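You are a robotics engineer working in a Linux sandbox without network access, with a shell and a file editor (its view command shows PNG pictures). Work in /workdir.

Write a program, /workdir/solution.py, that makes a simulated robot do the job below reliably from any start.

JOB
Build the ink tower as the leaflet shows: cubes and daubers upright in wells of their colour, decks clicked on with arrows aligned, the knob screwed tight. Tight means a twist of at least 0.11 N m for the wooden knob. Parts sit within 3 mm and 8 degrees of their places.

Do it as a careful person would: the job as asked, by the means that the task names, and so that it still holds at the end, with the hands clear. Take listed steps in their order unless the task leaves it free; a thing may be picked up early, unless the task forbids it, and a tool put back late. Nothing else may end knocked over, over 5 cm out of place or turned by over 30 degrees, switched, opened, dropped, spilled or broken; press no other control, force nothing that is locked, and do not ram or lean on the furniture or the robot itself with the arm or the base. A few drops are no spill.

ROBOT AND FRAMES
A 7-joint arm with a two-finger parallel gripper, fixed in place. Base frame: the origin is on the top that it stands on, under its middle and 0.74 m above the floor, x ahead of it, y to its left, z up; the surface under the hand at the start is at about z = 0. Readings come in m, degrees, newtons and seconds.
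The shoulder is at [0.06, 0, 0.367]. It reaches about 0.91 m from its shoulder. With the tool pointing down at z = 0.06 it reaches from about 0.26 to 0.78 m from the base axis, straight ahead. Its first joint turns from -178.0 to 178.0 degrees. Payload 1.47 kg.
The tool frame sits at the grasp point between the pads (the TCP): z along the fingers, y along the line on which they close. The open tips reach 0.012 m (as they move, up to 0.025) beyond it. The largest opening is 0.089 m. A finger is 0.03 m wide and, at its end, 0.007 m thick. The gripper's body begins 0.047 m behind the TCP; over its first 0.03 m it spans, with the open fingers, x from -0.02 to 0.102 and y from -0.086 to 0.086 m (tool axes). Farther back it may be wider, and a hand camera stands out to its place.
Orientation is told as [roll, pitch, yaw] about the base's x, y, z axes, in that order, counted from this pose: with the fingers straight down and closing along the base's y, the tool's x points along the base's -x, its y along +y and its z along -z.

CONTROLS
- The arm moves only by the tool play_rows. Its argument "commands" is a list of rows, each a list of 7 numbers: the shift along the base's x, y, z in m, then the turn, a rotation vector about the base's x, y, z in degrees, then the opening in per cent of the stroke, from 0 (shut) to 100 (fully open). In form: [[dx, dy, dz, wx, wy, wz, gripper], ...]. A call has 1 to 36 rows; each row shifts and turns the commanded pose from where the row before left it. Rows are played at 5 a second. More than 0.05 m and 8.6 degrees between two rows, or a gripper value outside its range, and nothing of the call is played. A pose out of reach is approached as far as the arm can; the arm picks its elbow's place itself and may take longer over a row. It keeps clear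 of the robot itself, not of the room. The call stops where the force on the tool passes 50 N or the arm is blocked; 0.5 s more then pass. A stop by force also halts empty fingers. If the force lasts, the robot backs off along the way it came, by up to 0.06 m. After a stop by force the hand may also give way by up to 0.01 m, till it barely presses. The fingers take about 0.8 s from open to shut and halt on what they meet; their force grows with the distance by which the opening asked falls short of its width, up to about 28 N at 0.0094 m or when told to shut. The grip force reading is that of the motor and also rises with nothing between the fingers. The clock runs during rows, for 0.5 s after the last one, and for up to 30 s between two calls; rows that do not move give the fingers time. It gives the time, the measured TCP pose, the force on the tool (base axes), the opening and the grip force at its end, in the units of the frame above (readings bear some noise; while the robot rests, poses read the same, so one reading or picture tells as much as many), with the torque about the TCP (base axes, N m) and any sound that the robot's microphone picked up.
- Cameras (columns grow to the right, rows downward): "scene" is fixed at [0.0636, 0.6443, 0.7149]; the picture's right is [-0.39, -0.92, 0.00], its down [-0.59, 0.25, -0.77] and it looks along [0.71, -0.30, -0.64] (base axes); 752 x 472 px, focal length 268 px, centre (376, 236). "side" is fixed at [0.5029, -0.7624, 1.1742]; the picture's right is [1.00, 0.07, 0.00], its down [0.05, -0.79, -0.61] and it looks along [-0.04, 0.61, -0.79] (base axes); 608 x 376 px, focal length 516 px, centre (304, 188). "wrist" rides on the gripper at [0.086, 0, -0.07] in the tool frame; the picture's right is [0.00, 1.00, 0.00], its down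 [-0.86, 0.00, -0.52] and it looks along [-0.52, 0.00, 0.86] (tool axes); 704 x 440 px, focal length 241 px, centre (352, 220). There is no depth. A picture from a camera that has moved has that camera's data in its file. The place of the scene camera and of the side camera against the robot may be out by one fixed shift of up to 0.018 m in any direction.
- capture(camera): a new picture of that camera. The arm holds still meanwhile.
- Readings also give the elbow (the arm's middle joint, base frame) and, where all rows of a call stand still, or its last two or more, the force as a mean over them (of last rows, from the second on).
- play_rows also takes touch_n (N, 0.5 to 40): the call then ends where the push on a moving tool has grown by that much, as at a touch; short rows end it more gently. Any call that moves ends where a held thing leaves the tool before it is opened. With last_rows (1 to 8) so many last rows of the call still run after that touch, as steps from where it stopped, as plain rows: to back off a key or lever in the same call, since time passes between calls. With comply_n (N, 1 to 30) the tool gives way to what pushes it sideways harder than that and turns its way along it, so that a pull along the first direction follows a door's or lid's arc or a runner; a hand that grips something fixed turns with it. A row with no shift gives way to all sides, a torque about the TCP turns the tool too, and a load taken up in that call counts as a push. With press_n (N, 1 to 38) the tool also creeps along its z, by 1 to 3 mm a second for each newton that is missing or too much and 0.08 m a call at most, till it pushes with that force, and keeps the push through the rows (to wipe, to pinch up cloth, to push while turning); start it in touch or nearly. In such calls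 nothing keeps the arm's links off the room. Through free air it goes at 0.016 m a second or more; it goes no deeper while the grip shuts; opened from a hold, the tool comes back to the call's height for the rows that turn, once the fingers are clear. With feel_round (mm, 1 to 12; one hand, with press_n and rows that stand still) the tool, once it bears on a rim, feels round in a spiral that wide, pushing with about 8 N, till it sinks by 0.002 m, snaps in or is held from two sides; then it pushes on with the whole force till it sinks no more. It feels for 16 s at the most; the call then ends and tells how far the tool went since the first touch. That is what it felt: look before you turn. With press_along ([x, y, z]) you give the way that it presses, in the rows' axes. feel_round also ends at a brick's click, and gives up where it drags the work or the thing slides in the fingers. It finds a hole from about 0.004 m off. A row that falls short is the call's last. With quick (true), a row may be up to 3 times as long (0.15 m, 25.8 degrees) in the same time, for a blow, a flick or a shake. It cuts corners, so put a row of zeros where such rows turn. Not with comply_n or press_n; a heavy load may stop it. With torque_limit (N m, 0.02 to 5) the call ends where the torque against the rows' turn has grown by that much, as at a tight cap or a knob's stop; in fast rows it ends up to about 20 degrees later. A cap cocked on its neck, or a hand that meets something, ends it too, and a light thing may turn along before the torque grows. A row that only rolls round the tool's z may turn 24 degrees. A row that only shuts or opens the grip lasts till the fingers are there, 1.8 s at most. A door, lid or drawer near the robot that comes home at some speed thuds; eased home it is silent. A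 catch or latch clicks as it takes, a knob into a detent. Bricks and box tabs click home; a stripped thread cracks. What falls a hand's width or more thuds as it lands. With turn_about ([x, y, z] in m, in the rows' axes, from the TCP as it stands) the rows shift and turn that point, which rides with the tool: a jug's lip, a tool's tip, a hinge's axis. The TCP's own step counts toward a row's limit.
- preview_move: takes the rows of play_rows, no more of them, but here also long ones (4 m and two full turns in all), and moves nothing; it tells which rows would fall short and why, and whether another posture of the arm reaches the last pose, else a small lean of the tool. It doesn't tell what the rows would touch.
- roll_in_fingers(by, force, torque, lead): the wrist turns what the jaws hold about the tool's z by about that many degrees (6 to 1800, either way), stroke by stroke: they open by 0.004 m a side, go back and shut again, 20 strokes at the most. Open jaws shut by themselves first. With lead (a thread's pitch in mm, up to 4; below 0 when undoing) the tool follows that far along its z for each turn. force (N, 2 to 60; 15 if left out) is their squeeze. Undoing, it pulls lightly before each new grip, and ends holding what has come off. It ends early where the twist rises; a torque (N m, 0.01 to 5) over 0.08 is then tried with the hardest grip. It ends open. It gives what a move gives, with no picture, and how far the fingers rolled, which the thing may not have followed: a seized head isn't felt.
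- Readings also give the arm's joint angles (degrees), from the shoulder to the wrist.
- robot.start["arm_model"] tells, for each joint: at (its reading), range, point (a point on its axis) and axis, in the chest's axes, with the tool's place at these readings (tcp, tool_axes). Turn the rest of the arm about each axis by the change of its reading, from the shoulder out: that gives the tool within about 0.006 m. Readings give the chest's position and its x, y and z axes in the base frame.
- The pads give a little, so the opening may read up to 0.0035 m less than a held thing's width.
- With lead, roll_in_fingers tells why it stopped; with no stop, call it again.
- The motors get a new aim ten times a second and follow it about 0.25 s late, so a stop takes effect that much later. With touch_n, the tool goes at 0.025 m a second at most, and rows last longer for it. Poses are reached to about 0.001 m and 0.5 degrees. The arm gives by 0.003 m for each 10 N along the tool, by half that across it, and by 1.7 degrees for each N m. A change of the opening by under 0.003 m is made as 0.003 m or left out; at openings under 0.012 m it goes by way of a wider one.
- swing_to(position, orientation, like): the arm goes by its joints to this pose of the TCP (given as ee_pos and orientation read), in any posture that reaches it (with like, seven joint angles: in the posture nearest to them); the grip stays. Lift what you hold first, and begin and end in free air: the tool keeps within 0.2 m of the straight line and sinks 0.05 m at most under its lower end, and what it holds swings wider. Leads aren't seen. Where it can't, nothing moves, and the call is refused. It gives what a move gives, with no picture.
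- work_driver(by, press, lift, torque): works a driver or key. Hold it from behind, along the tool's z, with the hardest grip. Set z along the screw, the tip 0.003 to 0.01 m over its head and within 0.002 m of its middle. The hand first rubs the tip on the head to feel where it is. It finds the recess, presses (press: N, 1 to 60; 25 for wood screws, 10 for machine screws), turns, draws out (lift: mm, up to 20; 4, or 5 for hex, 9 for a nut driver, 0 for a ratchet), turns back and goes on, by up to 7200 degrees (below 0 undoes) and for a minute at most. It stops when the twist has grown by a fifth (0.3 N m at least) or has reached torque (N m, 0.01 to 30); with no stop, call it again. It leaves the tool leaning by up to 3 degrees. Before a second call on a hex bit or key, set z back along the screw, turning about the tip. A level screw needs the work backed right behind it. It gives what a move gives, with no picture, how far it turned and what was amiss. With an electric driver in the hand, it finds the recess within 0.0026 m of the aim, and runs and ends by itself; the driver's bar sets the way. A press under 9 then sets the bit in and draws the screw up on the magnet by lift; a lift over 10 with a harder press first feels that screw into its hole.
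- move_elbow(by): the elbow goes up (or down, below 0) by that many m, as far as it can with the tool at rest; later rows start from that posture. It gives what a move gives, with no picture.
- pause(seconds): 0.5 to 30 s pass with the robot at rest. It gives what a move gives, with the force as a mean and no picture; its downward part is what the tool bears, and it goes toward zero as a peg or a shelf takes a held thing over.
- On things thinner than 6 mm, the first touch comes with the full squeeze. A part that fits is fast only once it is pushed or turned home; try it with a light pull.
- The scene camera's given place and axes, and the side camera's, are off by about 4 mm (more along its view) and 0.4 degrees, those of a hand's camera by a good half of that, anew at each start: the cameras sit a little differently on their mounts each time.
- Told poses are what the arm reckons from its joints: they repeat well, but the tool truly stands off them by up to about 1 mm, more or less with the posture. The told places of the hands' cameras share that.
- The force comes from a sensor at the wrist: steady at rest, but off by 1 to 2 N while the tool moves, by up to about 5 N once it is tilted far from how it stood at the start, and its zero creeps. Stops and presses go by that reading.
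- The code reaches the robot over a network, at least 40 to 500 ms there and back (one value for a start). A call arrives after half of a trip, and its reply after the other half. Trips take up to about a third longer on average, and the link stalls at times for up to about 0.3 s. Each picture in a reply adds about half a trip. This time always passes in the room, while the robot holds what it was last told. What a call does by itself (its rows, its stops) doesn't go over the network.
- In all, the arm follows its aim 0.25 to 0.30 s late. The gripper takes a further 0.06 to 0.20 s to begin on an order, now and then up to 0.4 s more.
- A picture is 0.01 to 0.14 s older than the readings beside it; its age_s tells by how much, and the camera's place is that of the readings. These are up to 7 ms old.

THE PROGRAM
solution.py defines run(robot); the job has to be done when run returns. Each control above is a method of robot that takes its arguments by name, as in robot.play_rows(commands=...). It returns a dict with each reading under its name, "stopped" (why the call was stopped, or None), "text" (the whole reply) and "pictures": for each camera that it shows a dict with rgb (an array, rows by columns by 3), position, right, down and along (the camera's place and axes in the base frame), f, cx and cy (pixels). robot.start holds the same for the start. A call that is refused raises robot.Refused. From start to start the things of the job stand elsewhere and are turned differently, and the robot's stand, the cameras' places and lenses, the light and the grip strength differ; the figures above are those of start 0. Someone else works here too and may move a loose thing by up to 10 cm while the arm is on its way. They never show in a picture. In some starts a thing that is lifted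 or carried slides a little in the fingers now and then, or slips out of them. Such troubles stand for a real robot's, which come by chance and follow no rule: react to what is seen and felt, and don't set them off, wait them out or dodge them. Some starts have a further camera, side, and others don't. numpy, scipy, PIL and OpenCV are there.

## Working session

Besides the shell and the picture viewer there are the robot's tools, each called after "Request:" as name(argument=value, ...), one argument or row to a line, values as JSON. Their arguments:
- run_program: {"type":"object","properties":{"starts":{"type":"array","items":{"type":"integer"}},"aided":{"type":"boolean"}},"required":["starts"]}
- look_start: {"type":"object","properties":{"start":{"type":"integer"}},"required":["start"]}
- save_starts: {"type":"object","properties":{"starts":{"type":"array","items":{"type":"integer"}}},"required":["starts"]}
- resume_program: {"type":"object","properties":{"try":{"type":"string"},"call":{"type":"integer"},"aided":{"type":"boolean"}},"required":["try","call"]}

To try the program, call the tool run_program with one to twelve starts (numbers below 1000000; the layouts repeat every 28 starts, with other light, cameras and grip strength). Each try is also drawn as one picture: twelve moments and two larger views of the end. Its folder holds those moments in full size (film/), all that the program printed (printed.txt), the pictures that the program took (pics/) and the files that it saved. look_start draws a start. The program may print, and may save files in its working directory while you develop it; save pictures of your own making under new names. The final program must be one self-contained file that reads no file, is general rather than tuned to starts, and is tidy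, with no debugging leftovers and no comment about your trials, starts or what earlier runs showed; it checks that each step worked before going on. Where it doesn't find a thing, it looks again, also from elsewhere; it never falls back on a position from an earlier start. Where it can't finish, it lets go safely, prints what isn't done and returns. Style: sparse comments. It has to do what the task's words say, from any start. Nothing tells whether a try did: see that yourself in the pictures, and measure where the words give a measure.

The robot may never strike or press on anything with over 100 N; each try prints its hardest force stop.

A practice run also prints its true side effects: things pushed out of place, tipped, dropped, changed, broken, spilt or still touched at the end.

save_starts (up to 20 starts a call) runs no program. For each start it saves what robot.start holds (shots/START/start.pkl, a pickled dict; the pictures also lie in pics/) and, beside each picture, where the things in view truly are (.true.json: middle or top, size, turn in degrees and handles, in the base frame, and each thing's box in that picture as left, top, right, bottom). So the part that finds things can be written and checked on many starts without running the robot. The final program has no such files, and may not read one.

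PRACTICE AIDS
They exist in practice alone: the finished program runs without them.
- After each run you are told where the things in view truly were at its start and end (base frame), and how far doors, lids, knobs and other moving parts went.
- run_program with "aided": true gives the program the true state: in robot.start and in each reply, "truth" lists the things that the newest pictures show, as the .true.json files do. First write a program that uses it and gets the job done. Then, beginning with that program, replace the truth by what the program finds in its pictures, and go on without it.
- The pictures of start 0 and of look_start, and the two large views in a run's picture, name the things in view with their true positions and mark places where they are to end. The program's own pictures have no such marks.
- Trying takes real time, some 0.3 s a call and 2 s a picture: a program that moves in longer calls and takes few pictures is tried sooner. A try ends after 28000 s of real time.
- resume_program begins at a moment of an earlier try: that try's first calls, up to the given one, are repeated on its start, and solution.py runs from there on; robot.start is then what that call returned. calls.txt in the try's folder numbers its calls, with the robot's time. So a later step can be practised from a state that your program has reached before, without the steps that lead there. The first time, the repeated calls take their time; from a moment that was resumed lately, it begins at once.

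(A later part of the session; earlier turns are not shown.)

```bash
cd /workdir; wc -l src/*.py; cat src/g_job.py
```

```text
    85 src/a_head.py
   109 src/b_arm.py
   167 src/c_models.py
   359 src/d_vision.py
   283 src/e_scene.py
   414 src/f_motion.py
   652 src/g_job.py
  2069 total
# ---------------------------------------------------------------- the job

TIGHT = 0.22  # N m, twice the least that counts as tight


class Builder:
    """Finds the parts and puts them together."""

    def __init__(self, robot):
        self.scene = Scene()
        self.planner = Planner(self.scene)
        self.arm = Arm(robot, self.planner)
        self.clarity = self.placed = self.site = None
        self.upset = False

    # ---- looking

    def view_from(self, point, height, yaw, opening=0.0):
        """A picture from over a point, from higher up if need be; None if the arm can't get there."""
        arm = self.arm
        if arm.width < opening - 0.005:
            arm.set_fingers(opening)
        for z in np.arange(height, 0.42, 0.03):
            tool = above(point, z, yaw, reach=[np.interp(z, (0.08, 0.2), ends) for ends in ((0.24, 0.3), (0.72, 0.6))])
            effort, posture = best_posture(tool, arm.q)
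            if effort < 150 and self.planner.crowding(shifted(tool, -UP * 0.012), arm.spheres(), arm.held) < 1 \
                    and arm.travel(posture):
                return arm.look()
        return None

    def quarters(self, point):
        """Four yaws round the compass, from the side to which the wrist is turned."""
        return heading(point - SHOULDER) + np.array([48, 136, 224, 312])[::1 if self.arm.q[6] > 0 else -1]

    def survey(self):
        arm, scene = self.arm, self.scene
        views = [View(arm.robot.start['pictures']['wrist'], arm.tool)]
        arm.move(shifted(arm.tool, UP * max(0.36 - arm.tool[2, 3], 0)))
        point = above(arm.tool[:3, 3], 0, 0, reach=(0.33, 0.38))[:3, 3]
        views += filter(None, [self.view_from(point, 0.36, yaw) for yaw in self.quarters(point)])
        scene.backdrop = [(backdrop_model(), find_leaflet(views))]
        scene.find(scene.missing(), views)
        LOG('survey', scene.backdrop[0][1][:2, 3], heading(scene.backdrop[0][1][:, 0]), [p.name for p in scene.missing()])  #D

    def calibrate(self):
        """Measure the hand camera's offset on the tower base."""
        arm, scene, tower = self.arm, self.scene, self.scene.tower
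        self.search(tower)
        views = []
        for yaw, height in zip(self.quarters(tower.pose[:3, 3]), (0.2, 0.11, 0.17, 0.11)):
            view = self.view_from(tower.pose[:3, 3], height, yaw)
            if view is None:
                continue
            before = tower.pose
            if not scene.confirm(tower, view, 0.02) or (views and norm(tower.pose[:3, 3] - before[:3, 3]) > 0.015):
                tower.pose = None
                scene.find([tower], [view])
                raise Trouble('the tower base is not where it was seen')
            views.append(view)
        if len(views) < 3:
            raise Trouble('the tower base cannot be seen from enough sides')
        arm.correction, tower.pose = calibrate(views, tower.model, tower.pose)
        shares = [view.fit(tower.model, tower.pose, (0.5, 0.5, 0.5, 0, 0, 0.2), reaches=(1.5,))[1] for view in views]
        LOG('calibrated', arm.correction[:3, 3] * 1000, tower.pose[:2, 3] * 1000, np.array(shares))  #D
        if min(shares) < 0.45:
            raise Trouble('the views of the tower base disagree')
        for part in scene.loose:
            if part.pose is not None:
                scene.confirm(part, max(views, key=lambda v: v.sees(part.model, part.pose)), 0.015)
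        scene.find(scene.missing(), views)

    def outlooks(self, part):
        """Points, heights and yaws from which to search for a part."""
        scene = self.scene
        known = [p.last_seen[:3, 3] for p in [scene.tower] + scene.loose if p.last_seen is not None]
        chosen = [self.arm.tool[:3, 3] if part.last_seen is None else part.last_seen[:3, 3]]
        known += [np.r_[xy, 0] for xy in scene.table]
        for _ in range(min(len(known), 5)):
            chosen.append(max(known, key=lambda p: min(norm((p - c)[:2]) for c in chosen)))
        for point in chosen[part.last_seen is None:]:
            for yaw in self.quarters(point)[[0, 2, 3] if point is not chosen[0] else slice(None)]:
                yield point, 0.22, yaw

    def search(self, part):
        """Look round till a part is found, standing or tumbled."""
        if part.pose is not None:
            return
        scene, views, tried = self.scene, [], []
        for point, height, yaw in self.outlooks(part):
            view = self.view_from(point, height, yaw)
            if view is None:
                continue
            views = views[-1:] + [view]
            scene.find(scene.missing(), views)
            LOG('   search', part.name, [p.name for p in scene.missing()])  #D
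            if part.pose is None and part is not scene.tower and len(tried) < 6:
                scene.update(view, point, self.arm.held)
                spot = scene.glimpse(part, view, tried)
                if spot is not None and part.pose is None:
                    tried.append(spot)
                    self.examine(part, spot)
            if part.pose is not None:
                return
        raise Trouble(f'the {part.name} is nowhere to be seen')

    def examine(self, part, point):
        """Look closely from all sides at a part that may lie in any way near a point."""
        scene, views = self.scene, []
        part.lose()
        for yaw in self.quarters(point):
            view = self.view_from(point - turn(2, yaw)[:, 0] * 0.04, point[2] + 0.04 + 1.2 * part.model.radius, yaw, STROKE)
            if view is not None and view.inside(view.project(point)[0], 15):
                scene.update(view, point)
                views.append(view)
        if len(views) > 1:
            if scene.tower.pose is not None and norm((scene.tower.middle() - point)[:2]) < 0.13:
                self.measure_tower(max(views, key=lambda v: v.sees(scene.tower.model, scene.tower.pose)))
            scene.find_tumbled(part, views, point)

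    def measure_tower(self, view):
        """Refine the tower's pose; False if it doesn't show where it was."""
        scene, tower = self.scene, self.scene.tower
        others = scene.occluders(tower)
        t, share = view.fit(tower.model, tower.pose, (2, 2, 0.7, 0, 0, 2), others)
        if share < 0.6:
            guess = view.match(tower.model, [tower.pose @ pose(rot=turn(2, a)) for a in (0, -4, 4)], 0.015, others)[1]
            t, share = max((t, share), view.fit(tower.model, guess, (3, 3, 0.7, 0, 0, 3), others), key=lambda fit: fit[1])
        LOG('   tower', (t[:3, 3] - tower.pose[:3, 3]) * 1000, 'z %.2f yaw %.2f share %.2f' % (t[2, 3] * 1000, wrap(heading(t[:, 0]) - heading(tower.pose[:, 0])), share))  #D
        if share < (0.45 if norm((t - tower.pose)[:2, 3]) < 0.003 else 0.55):
            score, t = view.match(tower.model, [tower.pose], 0.015, others)
            LOG('   tower match', score, (t[:3, 3] - tower.pose[:3, 3]) * 1000)  #D
            return (score or 0) > 0.7 and norm((t - tower.pose)[:2, 3]) < 0.003
        tower.pose = tower.last_seen = shifted(t, UP * (np.clip(t[2, 3], -0.002, 0.002) - t[2, 3]))
        return True

    def locate_tower(self, view, *riders):
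        """Measure the tower and tell so, or else find where it has been moved to."""
        tower = self.scene.tower
        if self.measure_tower(view):
            return True
        for part in (tower, *riders):
            part.pose = None
        self.scene.find([tower], [view])
        self.search(tower)
        return False

    # ---- choosing

    def direct_picks(self, part, t):
        """Upright grips after which a part can go straight into the tower."""
        picks = self.planner.picks(part, t, self.arm.q)
        if not part.is_deck:
            return picks
        pairs = [(pick, self.planner.seats(part, self.arm.q, inverse(pick.tool) @ t)) for pick in picks]
        return cheapest(pick._replace(cost=pick.cost + seats[0].cost / 2) for pick, seats in pairs if seats)

    def choose_pick(self, part, aside):
        """The stance in which to take a part, and whether it then has to be set down and taken anew."""
        direct = [] if part.tumbled or aside else self.direct_picks(part, part.pose)
        if direct and direct[0].cost < EASY:
            return direct[0], False
        for pick in self.planner.all_picks(part, self.arm.q)[:8]:
            if direct and direct[0].cost < pick.cost + 60:
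                break
            grasp = squared(part, inverse(pick.tool) @ part.pose)
            if self.planner.route(self.arm.q, pick.posture, hand_spheres(self.widest_opening(part, pick)), None) \
                    and (part is self.scene.tower or self.resting_place(part, grasp, pick.posture)):
                return pick, True
        if not direct:
            raise HemmedIn(f'there is no way to take the {part.name}')
        return direct[0], False

    def free_spots(self, part):
        """Some places on the table with room for a part, the best first."""
        spots = self.scene.table_spots(0.02)
        room = np.minimum(self.scene.distance(spots, part), self.scene.distance(spots, part, *self.scene.loose) - 0.02)
        room -= norm(part.model.high[:2])
        cost = 0.1 * norm(spots - part.middle()) + np.maximum(abs(norm((spots - SHOULDER)[:, :2]) - 0.45) - 0.12, 0)
        order = np.argsort(cost - np.minimum(room, 0.08 if part.tumbled else 0.06))
        chosen = []
        for spot in spots[order][room[order] > 0.008]:
            if len(chosen) < 8 and all(norm(spot - other) > 0.05 for other in chosen):
                chosen.append(spot)
        return chosen

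    def resting_place(self, part, grasp, like):
        """A stance that sets a held part down, as upright as can be, where it is easy to take anew."""
        cost = ways_down(part, grasp)[0]
        if cost.min() == np.inf:
            return None
        balls = np.vstack([hand_spheres(girth(part, grasp)), load_of(part, grasp)])
        for spot in self.free_spots(part):
            found = []
            for yaw in range(0, 360, 30):
                tool = tool_pose((0, 0, 0), yaw, TILTS[cost.argmin()])
                points = apply(tool @ grasp, part.model.hull)
                tool = shifted(tool, (spot - points.mean(0)) * (1, 1, 0) - UP * points[:, 2].min())
                found.append(self.planner.stance(part, tool, grasp, like))
            for stance in cheapest(found)[:3]:
                if self.planner.route(like, stance.posture, balls, part) and self.easy_to_take(part, stance.tool @ grasp):
                    return stance
        return None

    def easy_to_take(self, part, t):
        """Whether a part let go at this pose could be taken upright, or else be turned further up."""
        before, part.pose = part.pose, part.settled(t)
        lean = arc(part.pose[2, 2])
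        picks = self.planner.all_picks(part, self.arm.q) if lean > 45 else self.direct_picks(part, part.pose)
        part.pose = before
        return bool(picks) and picks[0].cost < (LEAN_COST * lean if lean > 45 else EASY)

    # ---- handling

    def go_to(self, stance):
        self.planner.failed.append(stance.tool)
        if not self.arm.travel(stance.posture):
            raise Trouble('there is no clear way')
        self.planner.failed.pop()

    def widest_opening(self, part, stance):
        """An opening that has room over a part and hides little of it."""
        spread = spread_for(part, inverse(stance.tool) @ part.pose)
        return next((w for w in (spread + 0.025, spread + 0.012) if self.planner.crowding(stance.hover, hand_spheres(w)) < 40), spread)

    def pick(self, part, to_move=False):
        """Take a part up; tells whether it has to be set down and taken anew."""
        arm, scene = self.arm, self.scene
        stance, aside = self.choose_pick(part, to_move)
        for _ in range(4):
            LOG('   pick', part.name, 'cost %.0f' % stance.cost, np.round(attitude(stance.tool)), (stance.hover - stance.tool)[:3, 3] * 1000, 'aside' if aside else '')  #D
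            opening = self.widest_opening(part, stance)
            if arm.width > opening + 0.004:
                arm.set_fingers(opening)
            self.go_to(stance)
            if arm.width < opening - 0.004:
                arm.set_fingers(opening)
            view, before = arm.look(), part.pose
            if scene.confirm(part, view) is False:
                part.pose = None
            scene.update(view, before[:3, 3], part)
            if part.pose is None:
                raise Trouble(f'the {part.name} is not where it was seen')
            tool = following(stance.tool, part, before)
            LOG('   seen', (part.pose - before)[:3, 3] * 1000)  #D
            fresh = self.planner.stance(part, tool, inverse(tool) @ part.pose, arm.q)
            if fresh and abs(tool - stance.tool)[:3, 3].max() < 0.015 and abs(tool - stance.tool).max() < 0.3 \
                    and fresh.cost < stance.cost + 100:
                break
            stance, aside = self.choose_pick(part, to_move)
        else:
            raise Trouble(f'the {part.name} does not keep still')
        self.grip(part, tool, fresh.hover)
        if not aside:
            self.measure_grasp()
        if part is not scene.tower:
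            self.lift((fresh.hover - tool)[:3, 3])
        return aside

    def grip(self, part, tool, hover):
        arm, found = self.arm, inverse(tool) @ part.pose
        arm.opening = spread_for(part, found)
        arm.move(shifted(tool, (hover - tool)[:3, 3] * 0.8))
        if not arm.reaches(tool):
            self.planner.failed.append(tool)
            raise Trouble(f'the arm cannot get at the {part.name} this way')
        arm.feel((tool - arm.aim)[:3, 3], 0.006, 7)
        grasp = squared(part, pose(apply(inverse(arm.tool), part.pose[:3, 3]), found[:3, :3]))
        if norm((arm.tool - tool)[:3, 3]) < 0.003:
            arm.set_fingers(0)
        least = 0.55 * girth(part, grasp) if part.tumbled else girth(part, grasp) - 0.0025
        if not least < arm.width < girth(part, found) + 0.003:
            self.planner.failed.append(tool)
            if part is not self.scene.tower:
                part.lose()
            raise Trouble(f'the fingers did not get a proper hold of the {part.name}')
        arm.held, arm.grasp = part, grasp
        arm.read(arm.reply)

    def lift(self, way):
        """Lift the held part, unless it has got stuck, or even gone home."""
        arm, part = self.arm, self.arm.held
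        if arm.reply['ft_force'][2] > 4:
            arm.press(1.5)
        goal, home = shifted(arm.aim, way), self.scene.at_home(part)
        if arm.feel(way * 0.012 / norm(way), 0.0015, 6):
            self.let_go(way)
            self.placed = part if home else None
            part.lose()
            raise Trouble(f'the {part.name} sticks where it lies')
< truncated lines 299-338 >
...""
        arm, part = self.arm, self.arm.held
        for _ in range(3):
            stance = self.resting_place(part, arm.grasp, arm.q)
            if stance is None:
                raise Trouble(f'there is no room to set the {part.name} down')
            LOG('   set down', stance.tool[:3, 3], np.round(attitude(stance.tool)), 'lean %.0f' % arc((stance.tool @ arm.grasp)[2, 2]))  #D
            self.go_to(stance)
            self.scene.update(arm.look(), stance.tool[:3, 3], part)
            balls = np.vstack([hand_spheres(arm.width + 0.014), load_of(part, arm.grasp)])
            if self.planner.crowding(stance.tool, balls, part) < np.inf:
                break
        else:
            raise Trouble(f'there is no room to set the {part.name} down')
        way = (stance.hover - stance.tool)[:3, 3]
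        arm.feel((stance.tool - arm.aim)[:3, 3] - UP * 0.004, 0.003, 3)
        LOG('   rested', (arm.tool - stance.tool)[:3, 3] * 1000)  #D
        if arm.tool[2, 3] > stance.tool[2, 3] + 0.025:
            raise Trouble(f'the {part.name} met something above the table')
        self.let_go(way, 0.014)
        part.pose = part.last_seen = part.settled(part.pose)
        if part.tumbled:
            self.examine(part, part.middle())

    def approach(self, part):
        """Bring the held part over its place and measure the tower; tells how the tool is to be turned."""
        arm, tower = self.arm, self.scene.tower
        for _ in range(3):
            seats = self.planner.seats(part, arm.q, arm.grasp)
            if not seats:
                raise Trouble(f'there is no way to bring the {part.name} to its place')
            LOG('   seat cost %.0f' % seats[0].cost)  #D
            planned, hover = tower.pose, seats[0].hover
            # A deck would hide the tower from straight above.
            view = part.is_deck and self.view_from(apply(hover, (-0.06, 0, 0)), hover[2, 3], attitude(hover)[0])
            if not view:
                self.go_to(seats[0])
                view = arm.look()
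            self.follow_slide(view)
            if self.locate_tower(view):
                return (tower.pose @ inverse(planned) @ seats[0].tool)[:3, :3]
        raise Trouble('the tower cannot be measured')

    def insert(self, part):
        """Bring the held part into its place."""
        arm, tower = self.arm, self.scene.tower

        def seat(height=0.0):
            return pose(apply(tower.pose, part.place + UP * height) - rot @ arm.grasp[:3, 3], rot)

        for attempt in range(3):
            rot = self.approach(part)
            arm.move(seat(part.kind.depth + 0.065))
            if arm.feel(-UP * 0.056, 0.005, 5):
                raise Trouble(f'the {part.name} met something on its way down')
            view = arm.look()
            self.follow_slide(view)
            if part.is_deck or self.measure_tower(view) or attempt:
                if self.lower(part, seat(), attempt == 2):
                    return
            self.lift(UP * (seat(0.08) - arm.aim)[2, 3])
        raise Trouble(f'the {part.name} does not go into its place')

    def lower(self, part, seat, grope):
        """Lower the held part from just over its place; tells whether it went in."""
        arm = self.arm
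        for height in (0.003, 0.002):
            error = (seat - arm.tool)[:3, 3]
            if norm(error[:2]) > 0.0003:
                arm.move(pose(arm.aim[:3, 3] + error + UP * (part.kind.depth + height), seat[:3, :3]))
        LOG('   aligned', (arm.tool - seat)[:3, 3] * 1000)  #D
        if not arm.feel(UP * (seat[2, 3] - 0.005 - arm.tool[2, 3]), 0.002, 4):
            return False
        LOG('   touched', (arm.tool - seat)[:3, 3] * 1000, 'tool frame', (inverse(seat) @ arm.tool)[:2, 3] * 1000)  #D
        if part.kind is KNOB:
            arm.press(5, 6, roll=120)
            return self.is_fast()
        if arm.tool[2, 3] - seat[2, 3] > 0.001:
            arm.press(8)
            LOG('   pushed', (arm.tool - seat)[:3, 3] * 1000)  #D
        if grope and arm.tool[2, 3] - seat[2, 3] > part.kind.depth - 0.001:
            arm.press(10, feel_round=3)
            LOG('   felt', (arm.tool - seat)[:3, 3] * 1000)  #D
        sunk = arm.tool[2, 3] - seat[2, 3] < 0.45 * part.kind.depth
        if part.is_deck and sunk:
            return 'snap' in arm.press(25, 8) or 'snap' in arm.press(36, 8) or self.is_fast()
        return sunk

    def is_fast(self):
        """Whether the held part withstands a light pull."""
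        fast = self.arm.feel(UP * 0.005, 0.001, 4)
        LOG('   fast', fast)  #D
        return fast

    def screw(self, knob):
        """Run the started knob down its thread and tighten it."""
        arm = self.arm
        stance = min(self.planner.seats(knob, arm.q), key=lambda s: s.cost + abs(s.posture[6] + 60), default=None)
        if stance is None:
            raise Trouble('there is no way to get at the knob')
        self.go_to(stance)
        planned = self.scene.tower.pose
        if not self.locate_tower(arm.look(), knob):
            raise Trouble('the tower is not where it was seen')
        tool = shifted(self.scene.tower.pose @ inverse(planned) @ stance.tool, UP * 0.002)
        spread = arm.opening = knob.kind.width + 0.014
        arm.move(shifted(tool, UP * 0.03))
        if arm.feel(-UP * 0.026, 0.005, 5):
            raise Trouble('the hand met something on its way to the knob')
        elbow = arm.reply['elbow'][2]
        for _ in range(8):
            arm.read(arm.robot.roll_in_fingers(by=480, force=15, torque=0.05, lead=1.25))
            snug = arm.reply['stopped']
            LOG('   rolled', arm.reply['fingers rolled'], snug, (arm.tool - tool)[:3, 3] * 1000, arm.reply['orientation'], arm.q)  #D
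            if arm.reply['elbow'][2] < elbow - 0.015:
                arm.read(arm.robot.move_elbow(by=elbow - arm.reply['elbow'][2]))
                LOG('   elbow', (arm.tool - tool)[:3, 3] * 1000, arm.reply['orientation'], arm.q)  #D
            arm.aim = arm.tool
            arm.move(tool_pose(tool[:3, 3], attitude(arm.tool)[0]))
            if snug:
                break
        unloaded, twist_felt = arm.reply['wrist_torque'][2], 0.0
        arm.set_fingers(0)
        for _ in range(20):
            if twist_felt >= TIGHT or abs(arm.width - knob.kind.width) > 0.003:
                break
            arm.move(arm.aim @ pose(rot=turn(2, 3)))
            twist_felt = arm.reply['wrist_torque'][2] - unloaded
            LOG('   twist %.2f' % twist_felt)  #D
        arm.set_fingers(spread)
        arm.move(shifted(arm.aim, UP * 0.085))
        if twist_felt < TIGHT:
            raise Trouble('the knob is not tight yet')

    def shows_in_place(self, part):
        """Check by sight that a part sits in its place."""
        scene, tower = self.scene, self.scene.tower
        view, part.tumbled = self.arm.look(), False
        part.pose = tower.pose @ pose(part.place)
        if part.is_deck or self.locate_tower(view, part):
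            home = part.pose = tower.pose @ pose(part.place)
            t, score, share = scene.identify(part, view, [home], 0.004)
            off = inverse(home) @ t
            LOG('   verify', off[:3, 3] * 1000, 'yaw %.1f score %.2f share %.2f' % (heading(off[:, 0]), score or -1, share))  #D
            if score and score + 0.4 * share > 0.65 and norm(off[:3, 3]) < 0.0025 and abs(heading(off[:, 0])) < 6:
                if part.is_deck:
                    tower.pose = t @ pose(-part.place)
                return True
        self.examine(part, apply(tower.pose, part.place + part.model.centre))
        return part.pose is not None and scene.at_home(part)

    def move_aside(self, part):
        self.search(part)
        self.pick(part, to_move=True)
        self.set_down()

    def neighbours(self, part, reach):
        near = [p for p in self.scene.loose if p is not part and p.pose is not None]
        return sorted((p for p in near if norm((p.pose - part.pose)[:2, 3]) < reach), key=lambda p: norm((p.pose - part.pose)[:2, 3]))

    def make_room(self):
        """Move aside what the growing tower would hem in."""
        for part in self.neighbours(self.scene.tower, 0.2):
            if part.pose is not None and part is not self.scene.loose[0]:
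                later = Planner(self.scene.at_turn_of(part)).all_picks(part, self.arm.q)
                if not (later and later[0].cost < 1.5 * EASY):
                    self.persist(self.move_aside, part, tries=2)

    def shift_tower(self, *aims):
        """Shift the tower, just clear of the table; tells whether there is a shift that meets the aims."""
        arm, planner, tower = self.arm, self.planner, self.scene.tower
        if next(planner.tower_shifts(*aims), None) is None:
            return False
        self.pick(tower, to_move=True)
        grip, balls = arm.aim, hand_spheres(arm.width + 0.014)
        try:
            for shift in planner.tower_shifts(*aims):
                if all(planner.crowding(shifted(grip, shift * k), balls, tower) < np.inf for k in (0.5, 1)) \
                        and arm.reaches(shifted(grip, shift)):
                    LOG('   shift', shift * 1000)  #D
                    arm.move(shifted(grip, UP * 0.01), 0.005, slack=0.008)
                    arm.move(shifted(grip, UP * 0.01 + shift), 0.008, slack=0.008)
                    break
        finally:
            arm.move(shifted(arm.aim, UP * (grip - arm.aim)[2, 3]), 0.002)
            self.let_go(UP * 0.085, 0.014)
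        self.locate_tower(arm.look())
        self.site = tower.pose[:3, 3]
        return True

    def site_tower(self):
        """Shift the tower if its places are hard to reach where it stands."""
        tower = self.scene.tower
        self.search(tower)
        if self.site is None or norm(tower.pose[:3, 3] - self.site) > 0.01:
            hardest = self.planner.hardest_seat()
            if hardest > EASY_SEAT:
                self.shift_tower(min(hardest - 40, 2 * EASY))
            self.site = tower.pose[:3, 3]

    def clear_way(self, part):
        """Move away what hems a part in: a loose neighbour, or else the tower."""
        def can_take(thing, *without):
            return Planner(self.scene.without(*without)).all_picks(thing, self.arm.q)

        near = self.neighbours(part, 0.15)
        movable = [p for p in near if can_take(p)]
        in_way = [p for p in movable if can_take(part, p)] or movable
        if not (in_way and can_take(part, *near)) and 0.06 < norm((part.middle() - self.scene.tower.middle())[:2]) < 0.17:
            if self.shift_tower(max(self.planner.hardest_seat() + 30, EASY_SEAT), part.middle()):
                return
            in_way += [p for p in self.neighbours(self.scene.tower, 0.2) if p is not part and can_take(p)]
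        if in_way:
            self.move_aside(in_way[0])
        elif self.planner.finger_room > -0.004:
            # The fingers come in by touch, so they may as well brush the things beside the part.
            self.planner.finger_room -= 0.002
            self.examine(part, part.middle())
        else:
            raise Trouble(f'there is no way to take the {part.name}')

    def fetch(self, part):
        """Get a part into the fingers, upright."""
        for _ in range(8):
            self.search(part)
            try:
                if not self.pick(part):
                    return
                self.set_down()
            except HemmedIn:
                self.clear_way(part)
        raise Trouble(f'the {part.name} cannot be taken upright')

    def install(self, part):
        self.search(self.scene.tower)
        if self.placed is not part:
            for fallen in [p for p in self.scene.missing() if p.tumbled and p is not part]:
                self.search(fallen)
            self.persist(self.site_tower, tries=2)
            self.recover()
            self.fetch(part)
            self.insert(part)
            self.placed = part
            self.let_go(UP * 0.085)
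        if part.kind is KNOB:
            self.screw(part)
        if not self.shows_in_place(part) and part.kind in (CUBE, DAUBER):
            self.placed = None
            raise Trouble(f'the {part.name} is not seen in its place')
        self.scene.build_in(part)

    def recover(self):
        """After trouble, get the hand free and empty."""
        arm = self.arm
        if not self.upset:
            return
        if arm.held is self.scene.tower:
            self.put_down_here()
        if not arm.held and arm.opening < arm.width:
            arm.set_fingers(min(arm.width + 0.012, STROKE))
        if self.planner.crowding(shifted(arm.tool, -UP * 0.035), arm.spheres(), arm.held) > 1 or arm.tool[2, 3] < 0.1:
            back = (UP - arm.tool[:3, 2]) * 0.035
            if arm.held:
                self.lift(back)
            else:
                arm.feel(back, 0.005, 8)
        if arm.held:
            arm.held.tumbled = True
            self.set_down()
        self.upset = False

    def persist(self, step, *args, tries=12):
        """Carry out a step, trying again after trouble; tells whether it worked."""
        for _ in range(tries):
            try:
                self.recover()
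                step(*args)
                return True
            except (Trouble, self.arm.robot.Refused) as trouble:
                self.upset = True
                print(f'Trouble: {trouble}')
                LOG('!! TROUBLE', trouble, 'call', NCALL())  #D
        return False

    def explore(self):
        """Find the things and calibrate the camera; tells whether that worked."""
        scene = self.scene
        if not (self.persist(self.survey, tries=3) and self.persist(self.calibrate, tries=4)):
            return False
        for part in scene.missing():
            self.persist(self.search, part, tries=1)
        scene.table = np.array([p.pose[:2, 3] for p in [scene.tower] + scene.loose if p.pose is not None])
        return True

    def assemble(self):
        for part in list(self.scene.loose):
            LOG('==', part.name, 'call', NCALL(), 'time', self.arm.reply['time'])  #D
            self.planner.reset()
            if part.is_deck:
                self.make_room()
            if not self.persist(self.install, part):
                return

    def finish(self):
        """Leave the hand empty and clear."""
        arm = self.arm
        if not self.persist(self.recover, tries=2) and arm.held:
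            self.upset = False
            self.persist(self.put_down_here, tries=1)
        self.persist(self.view_from, arm.tool[:3, 3], 0.36, attitude(arm.tool)[0], tries=2)

    def put_down_here(self):
        arm = self.arm
        arm.feel(-UP * arm.tool[2, 3], 0.01, 4)
        self.let_go(UP * 0.08)


def run(robot):
    builder = Builder(robot)
    if builder.explore():
        builder.assemble()
    builder.finish()
    left = [part.name for part in builder.scene.loose]
    print('Not done: ' + ', '.join(left) if left else 'The tower is built and its knob is tight.')
```

```bash
cd /workdir; sed -n 295,342p src/g_job.py; cat src/a_head.py
```

```text
        t, share = view.fit(arm.held.model, shifted(arm.tool @ arm.grasp, -UP * drop), spread,
                            self.scene.occluders(arm.held), turn(2, attitude(arm.tool)[0]), (3, 2, 1.5))
        return inverse(arm.tool) @ t, share

    def measure_grasp(self):
        """See just where the gripped part, still on the table, sits between the fingers."""
        arm = self.arm
        grasp, self.clarity = self.fit_in_hand(arm.look(), 0, (2, 0.3, 0, 0, 0, 0.3 if arm.held.kind.repeat else 0))
        LOG('   gripped', (grasp - arm.grasp)[:3, 3] * 1000, 'share %.2f' % self.clarity)  #D
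        arm.grasp = grasp

    def follow_slide(self, view):
        """Allow for it if the held part has slid down in the fingers."""
        arm, part = self.arm, self.arm.held
        lowered = [shifted(part.pose, -UP * drop) for drop in np.arange(0, 0.031, 0.003)]
        scores = [view.match(part.model, [t], 0, self.scene.occluders(part))[0] or 0 for t in lowered]
        if max(scores) > max(scores[:2]) + 0.12:
            arm.grasp = inverse(arm.tool) @ lowered[np.argmax(scores)]
            raise Trouble(f'the {part.name} has slid too far in the fingers')
        fits = [self.fit_in_hand(view, drop, (0.2, 0.2, 1.5, 0, 0, 0)) for drop in (0, 0.003, 0.006, 0.009)]
        grasp, share = max(fits, key=lambda fit: fit[1])
        LOG('   in hand', (grasp - arm.grasp)[:3, 3] * 1000, 'share %.2f' % share, arm.width)  #D
        if (grasp - arm.grasp)[2, 3] > 0.0018 and share > max(0.25, 0.6 * self.clarity):
            arm.grasp[2, 3] = grasp[2, 3]
            arm.read(arm.reply)
            LOG('   SLID')  #D

    def let_go(self, way, gap=0.008):
        arm = self.arm
        arm.held = None
        arm.set_fingers(arm.width + gap)
        arm.move(shifted(arm.aim, way))

    def set_down(self):
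        """Put the held part on the table, where it is easy to take."""
        arm, part = self.arm, self.arm.held
        for _ in range(3):
            stance = self.resting_place(part, arm.grasp, arm.q)
            if stance is None:
                raise Trouble(f'there is no room to set the {part.name} down')
            LOG('   set down', stance.tool[:3, 3], np.round(attitude(stance.tool)), 'lean %.0f' % arc((stance.tool @ arm.grasp)[2, 2]))  #D
            self.go_to(stance)
            self.scene.update(arm.look(), stance.tool[:3, 3], part)
            balls = np.vstack([hand_spheres(arm.width + 0.014), load_of(part, arm.grasp)])
            if self.planner.crowding(stance.tool, balls, part) < np.inf:
                break
        else:
            raise Trouble(f'there is no room to set the {part.name} down')
"""Builds the ink tower: cubes, decks, daubers and knob, in the leaflet's order.

Parts are found by matching solid models to the pictures, the hand camera is calibrated
on the tower base, and each step is checked by touch and by sight. Lengths are in metres.
"""
import copy
from collections import namedtuple

import cv2
import numpy as np
from scipy.spatial import ConvexHull
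from scipy.spatial.transform import Rotation

MM = 0.001
UP = np.array([0.0, 0.0, 1.0])


class Trouble(Exception):
    """A step did not work out."""


class HemmedIn(Trouble):
    """The hand cannot get at a part."""


# ---------------------------------------------------------------- poses

def turn(axis, degrees):
    """Rotation matrices about x (0), y (1) or z (2)."""
    a = np.radians(degrees)
    i, j = (axis + 1) % 3, (axis + 2) % 3
    rot = np.zeros(np.shape(a) + (3, 3))
    rot[..., axis, axis] = 1
    rot[..., i, i] = rot[..., j, j] = np.cos(a)
    rot[..., j, i] = np.sin(a)
    rot[..., i, j] = -np.sin(a)
    return rot


def pose(position=(0, 0, 0), rot=np.eye(3)):
    t = np.eye(4)
    t[:3, :3], t[:3, 3] = rot, position
    return t


def inverse(t):
    return pose(-t[:3, :3].T @ t[:3, 3], t[:3, :3].T)


def apply(t, points):
    return np.asarray(points) @ t[:3, :3].T + t[:3, 3]


def shifted(t, shift):
    return pose(t[:3, 3] + shift, t[:3, :3])


def twist(v):
    """The pose of a shift and a rotation vector."""
    return pose(v[:3], Rotation.from_rotvec(v[3:]).as_matrix())


def align(a, b):
    """The least rotations that take unit vectors a to b."""
    axis = np.cross(a, b)
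    angle = np.arctan2(norm(axis), (a * b).sum(-1))
    return Rotation.from_rotvec(axis * (angle / (norm(axis) + 1e-12))[..., None]).as_matrix()


def arc(cosine):
    return np.degrees(np.arccos(np.clip(cosine, -1, 1)))


def heading(v):
    return np.degrees(np.arctan2(v[1], v[0]))


def wrap(degrees, period=360):
    return (degrees + period / 2) % period - period / 2


def norm(v):
    return np.linalg.norm(v, axis=-1)
```

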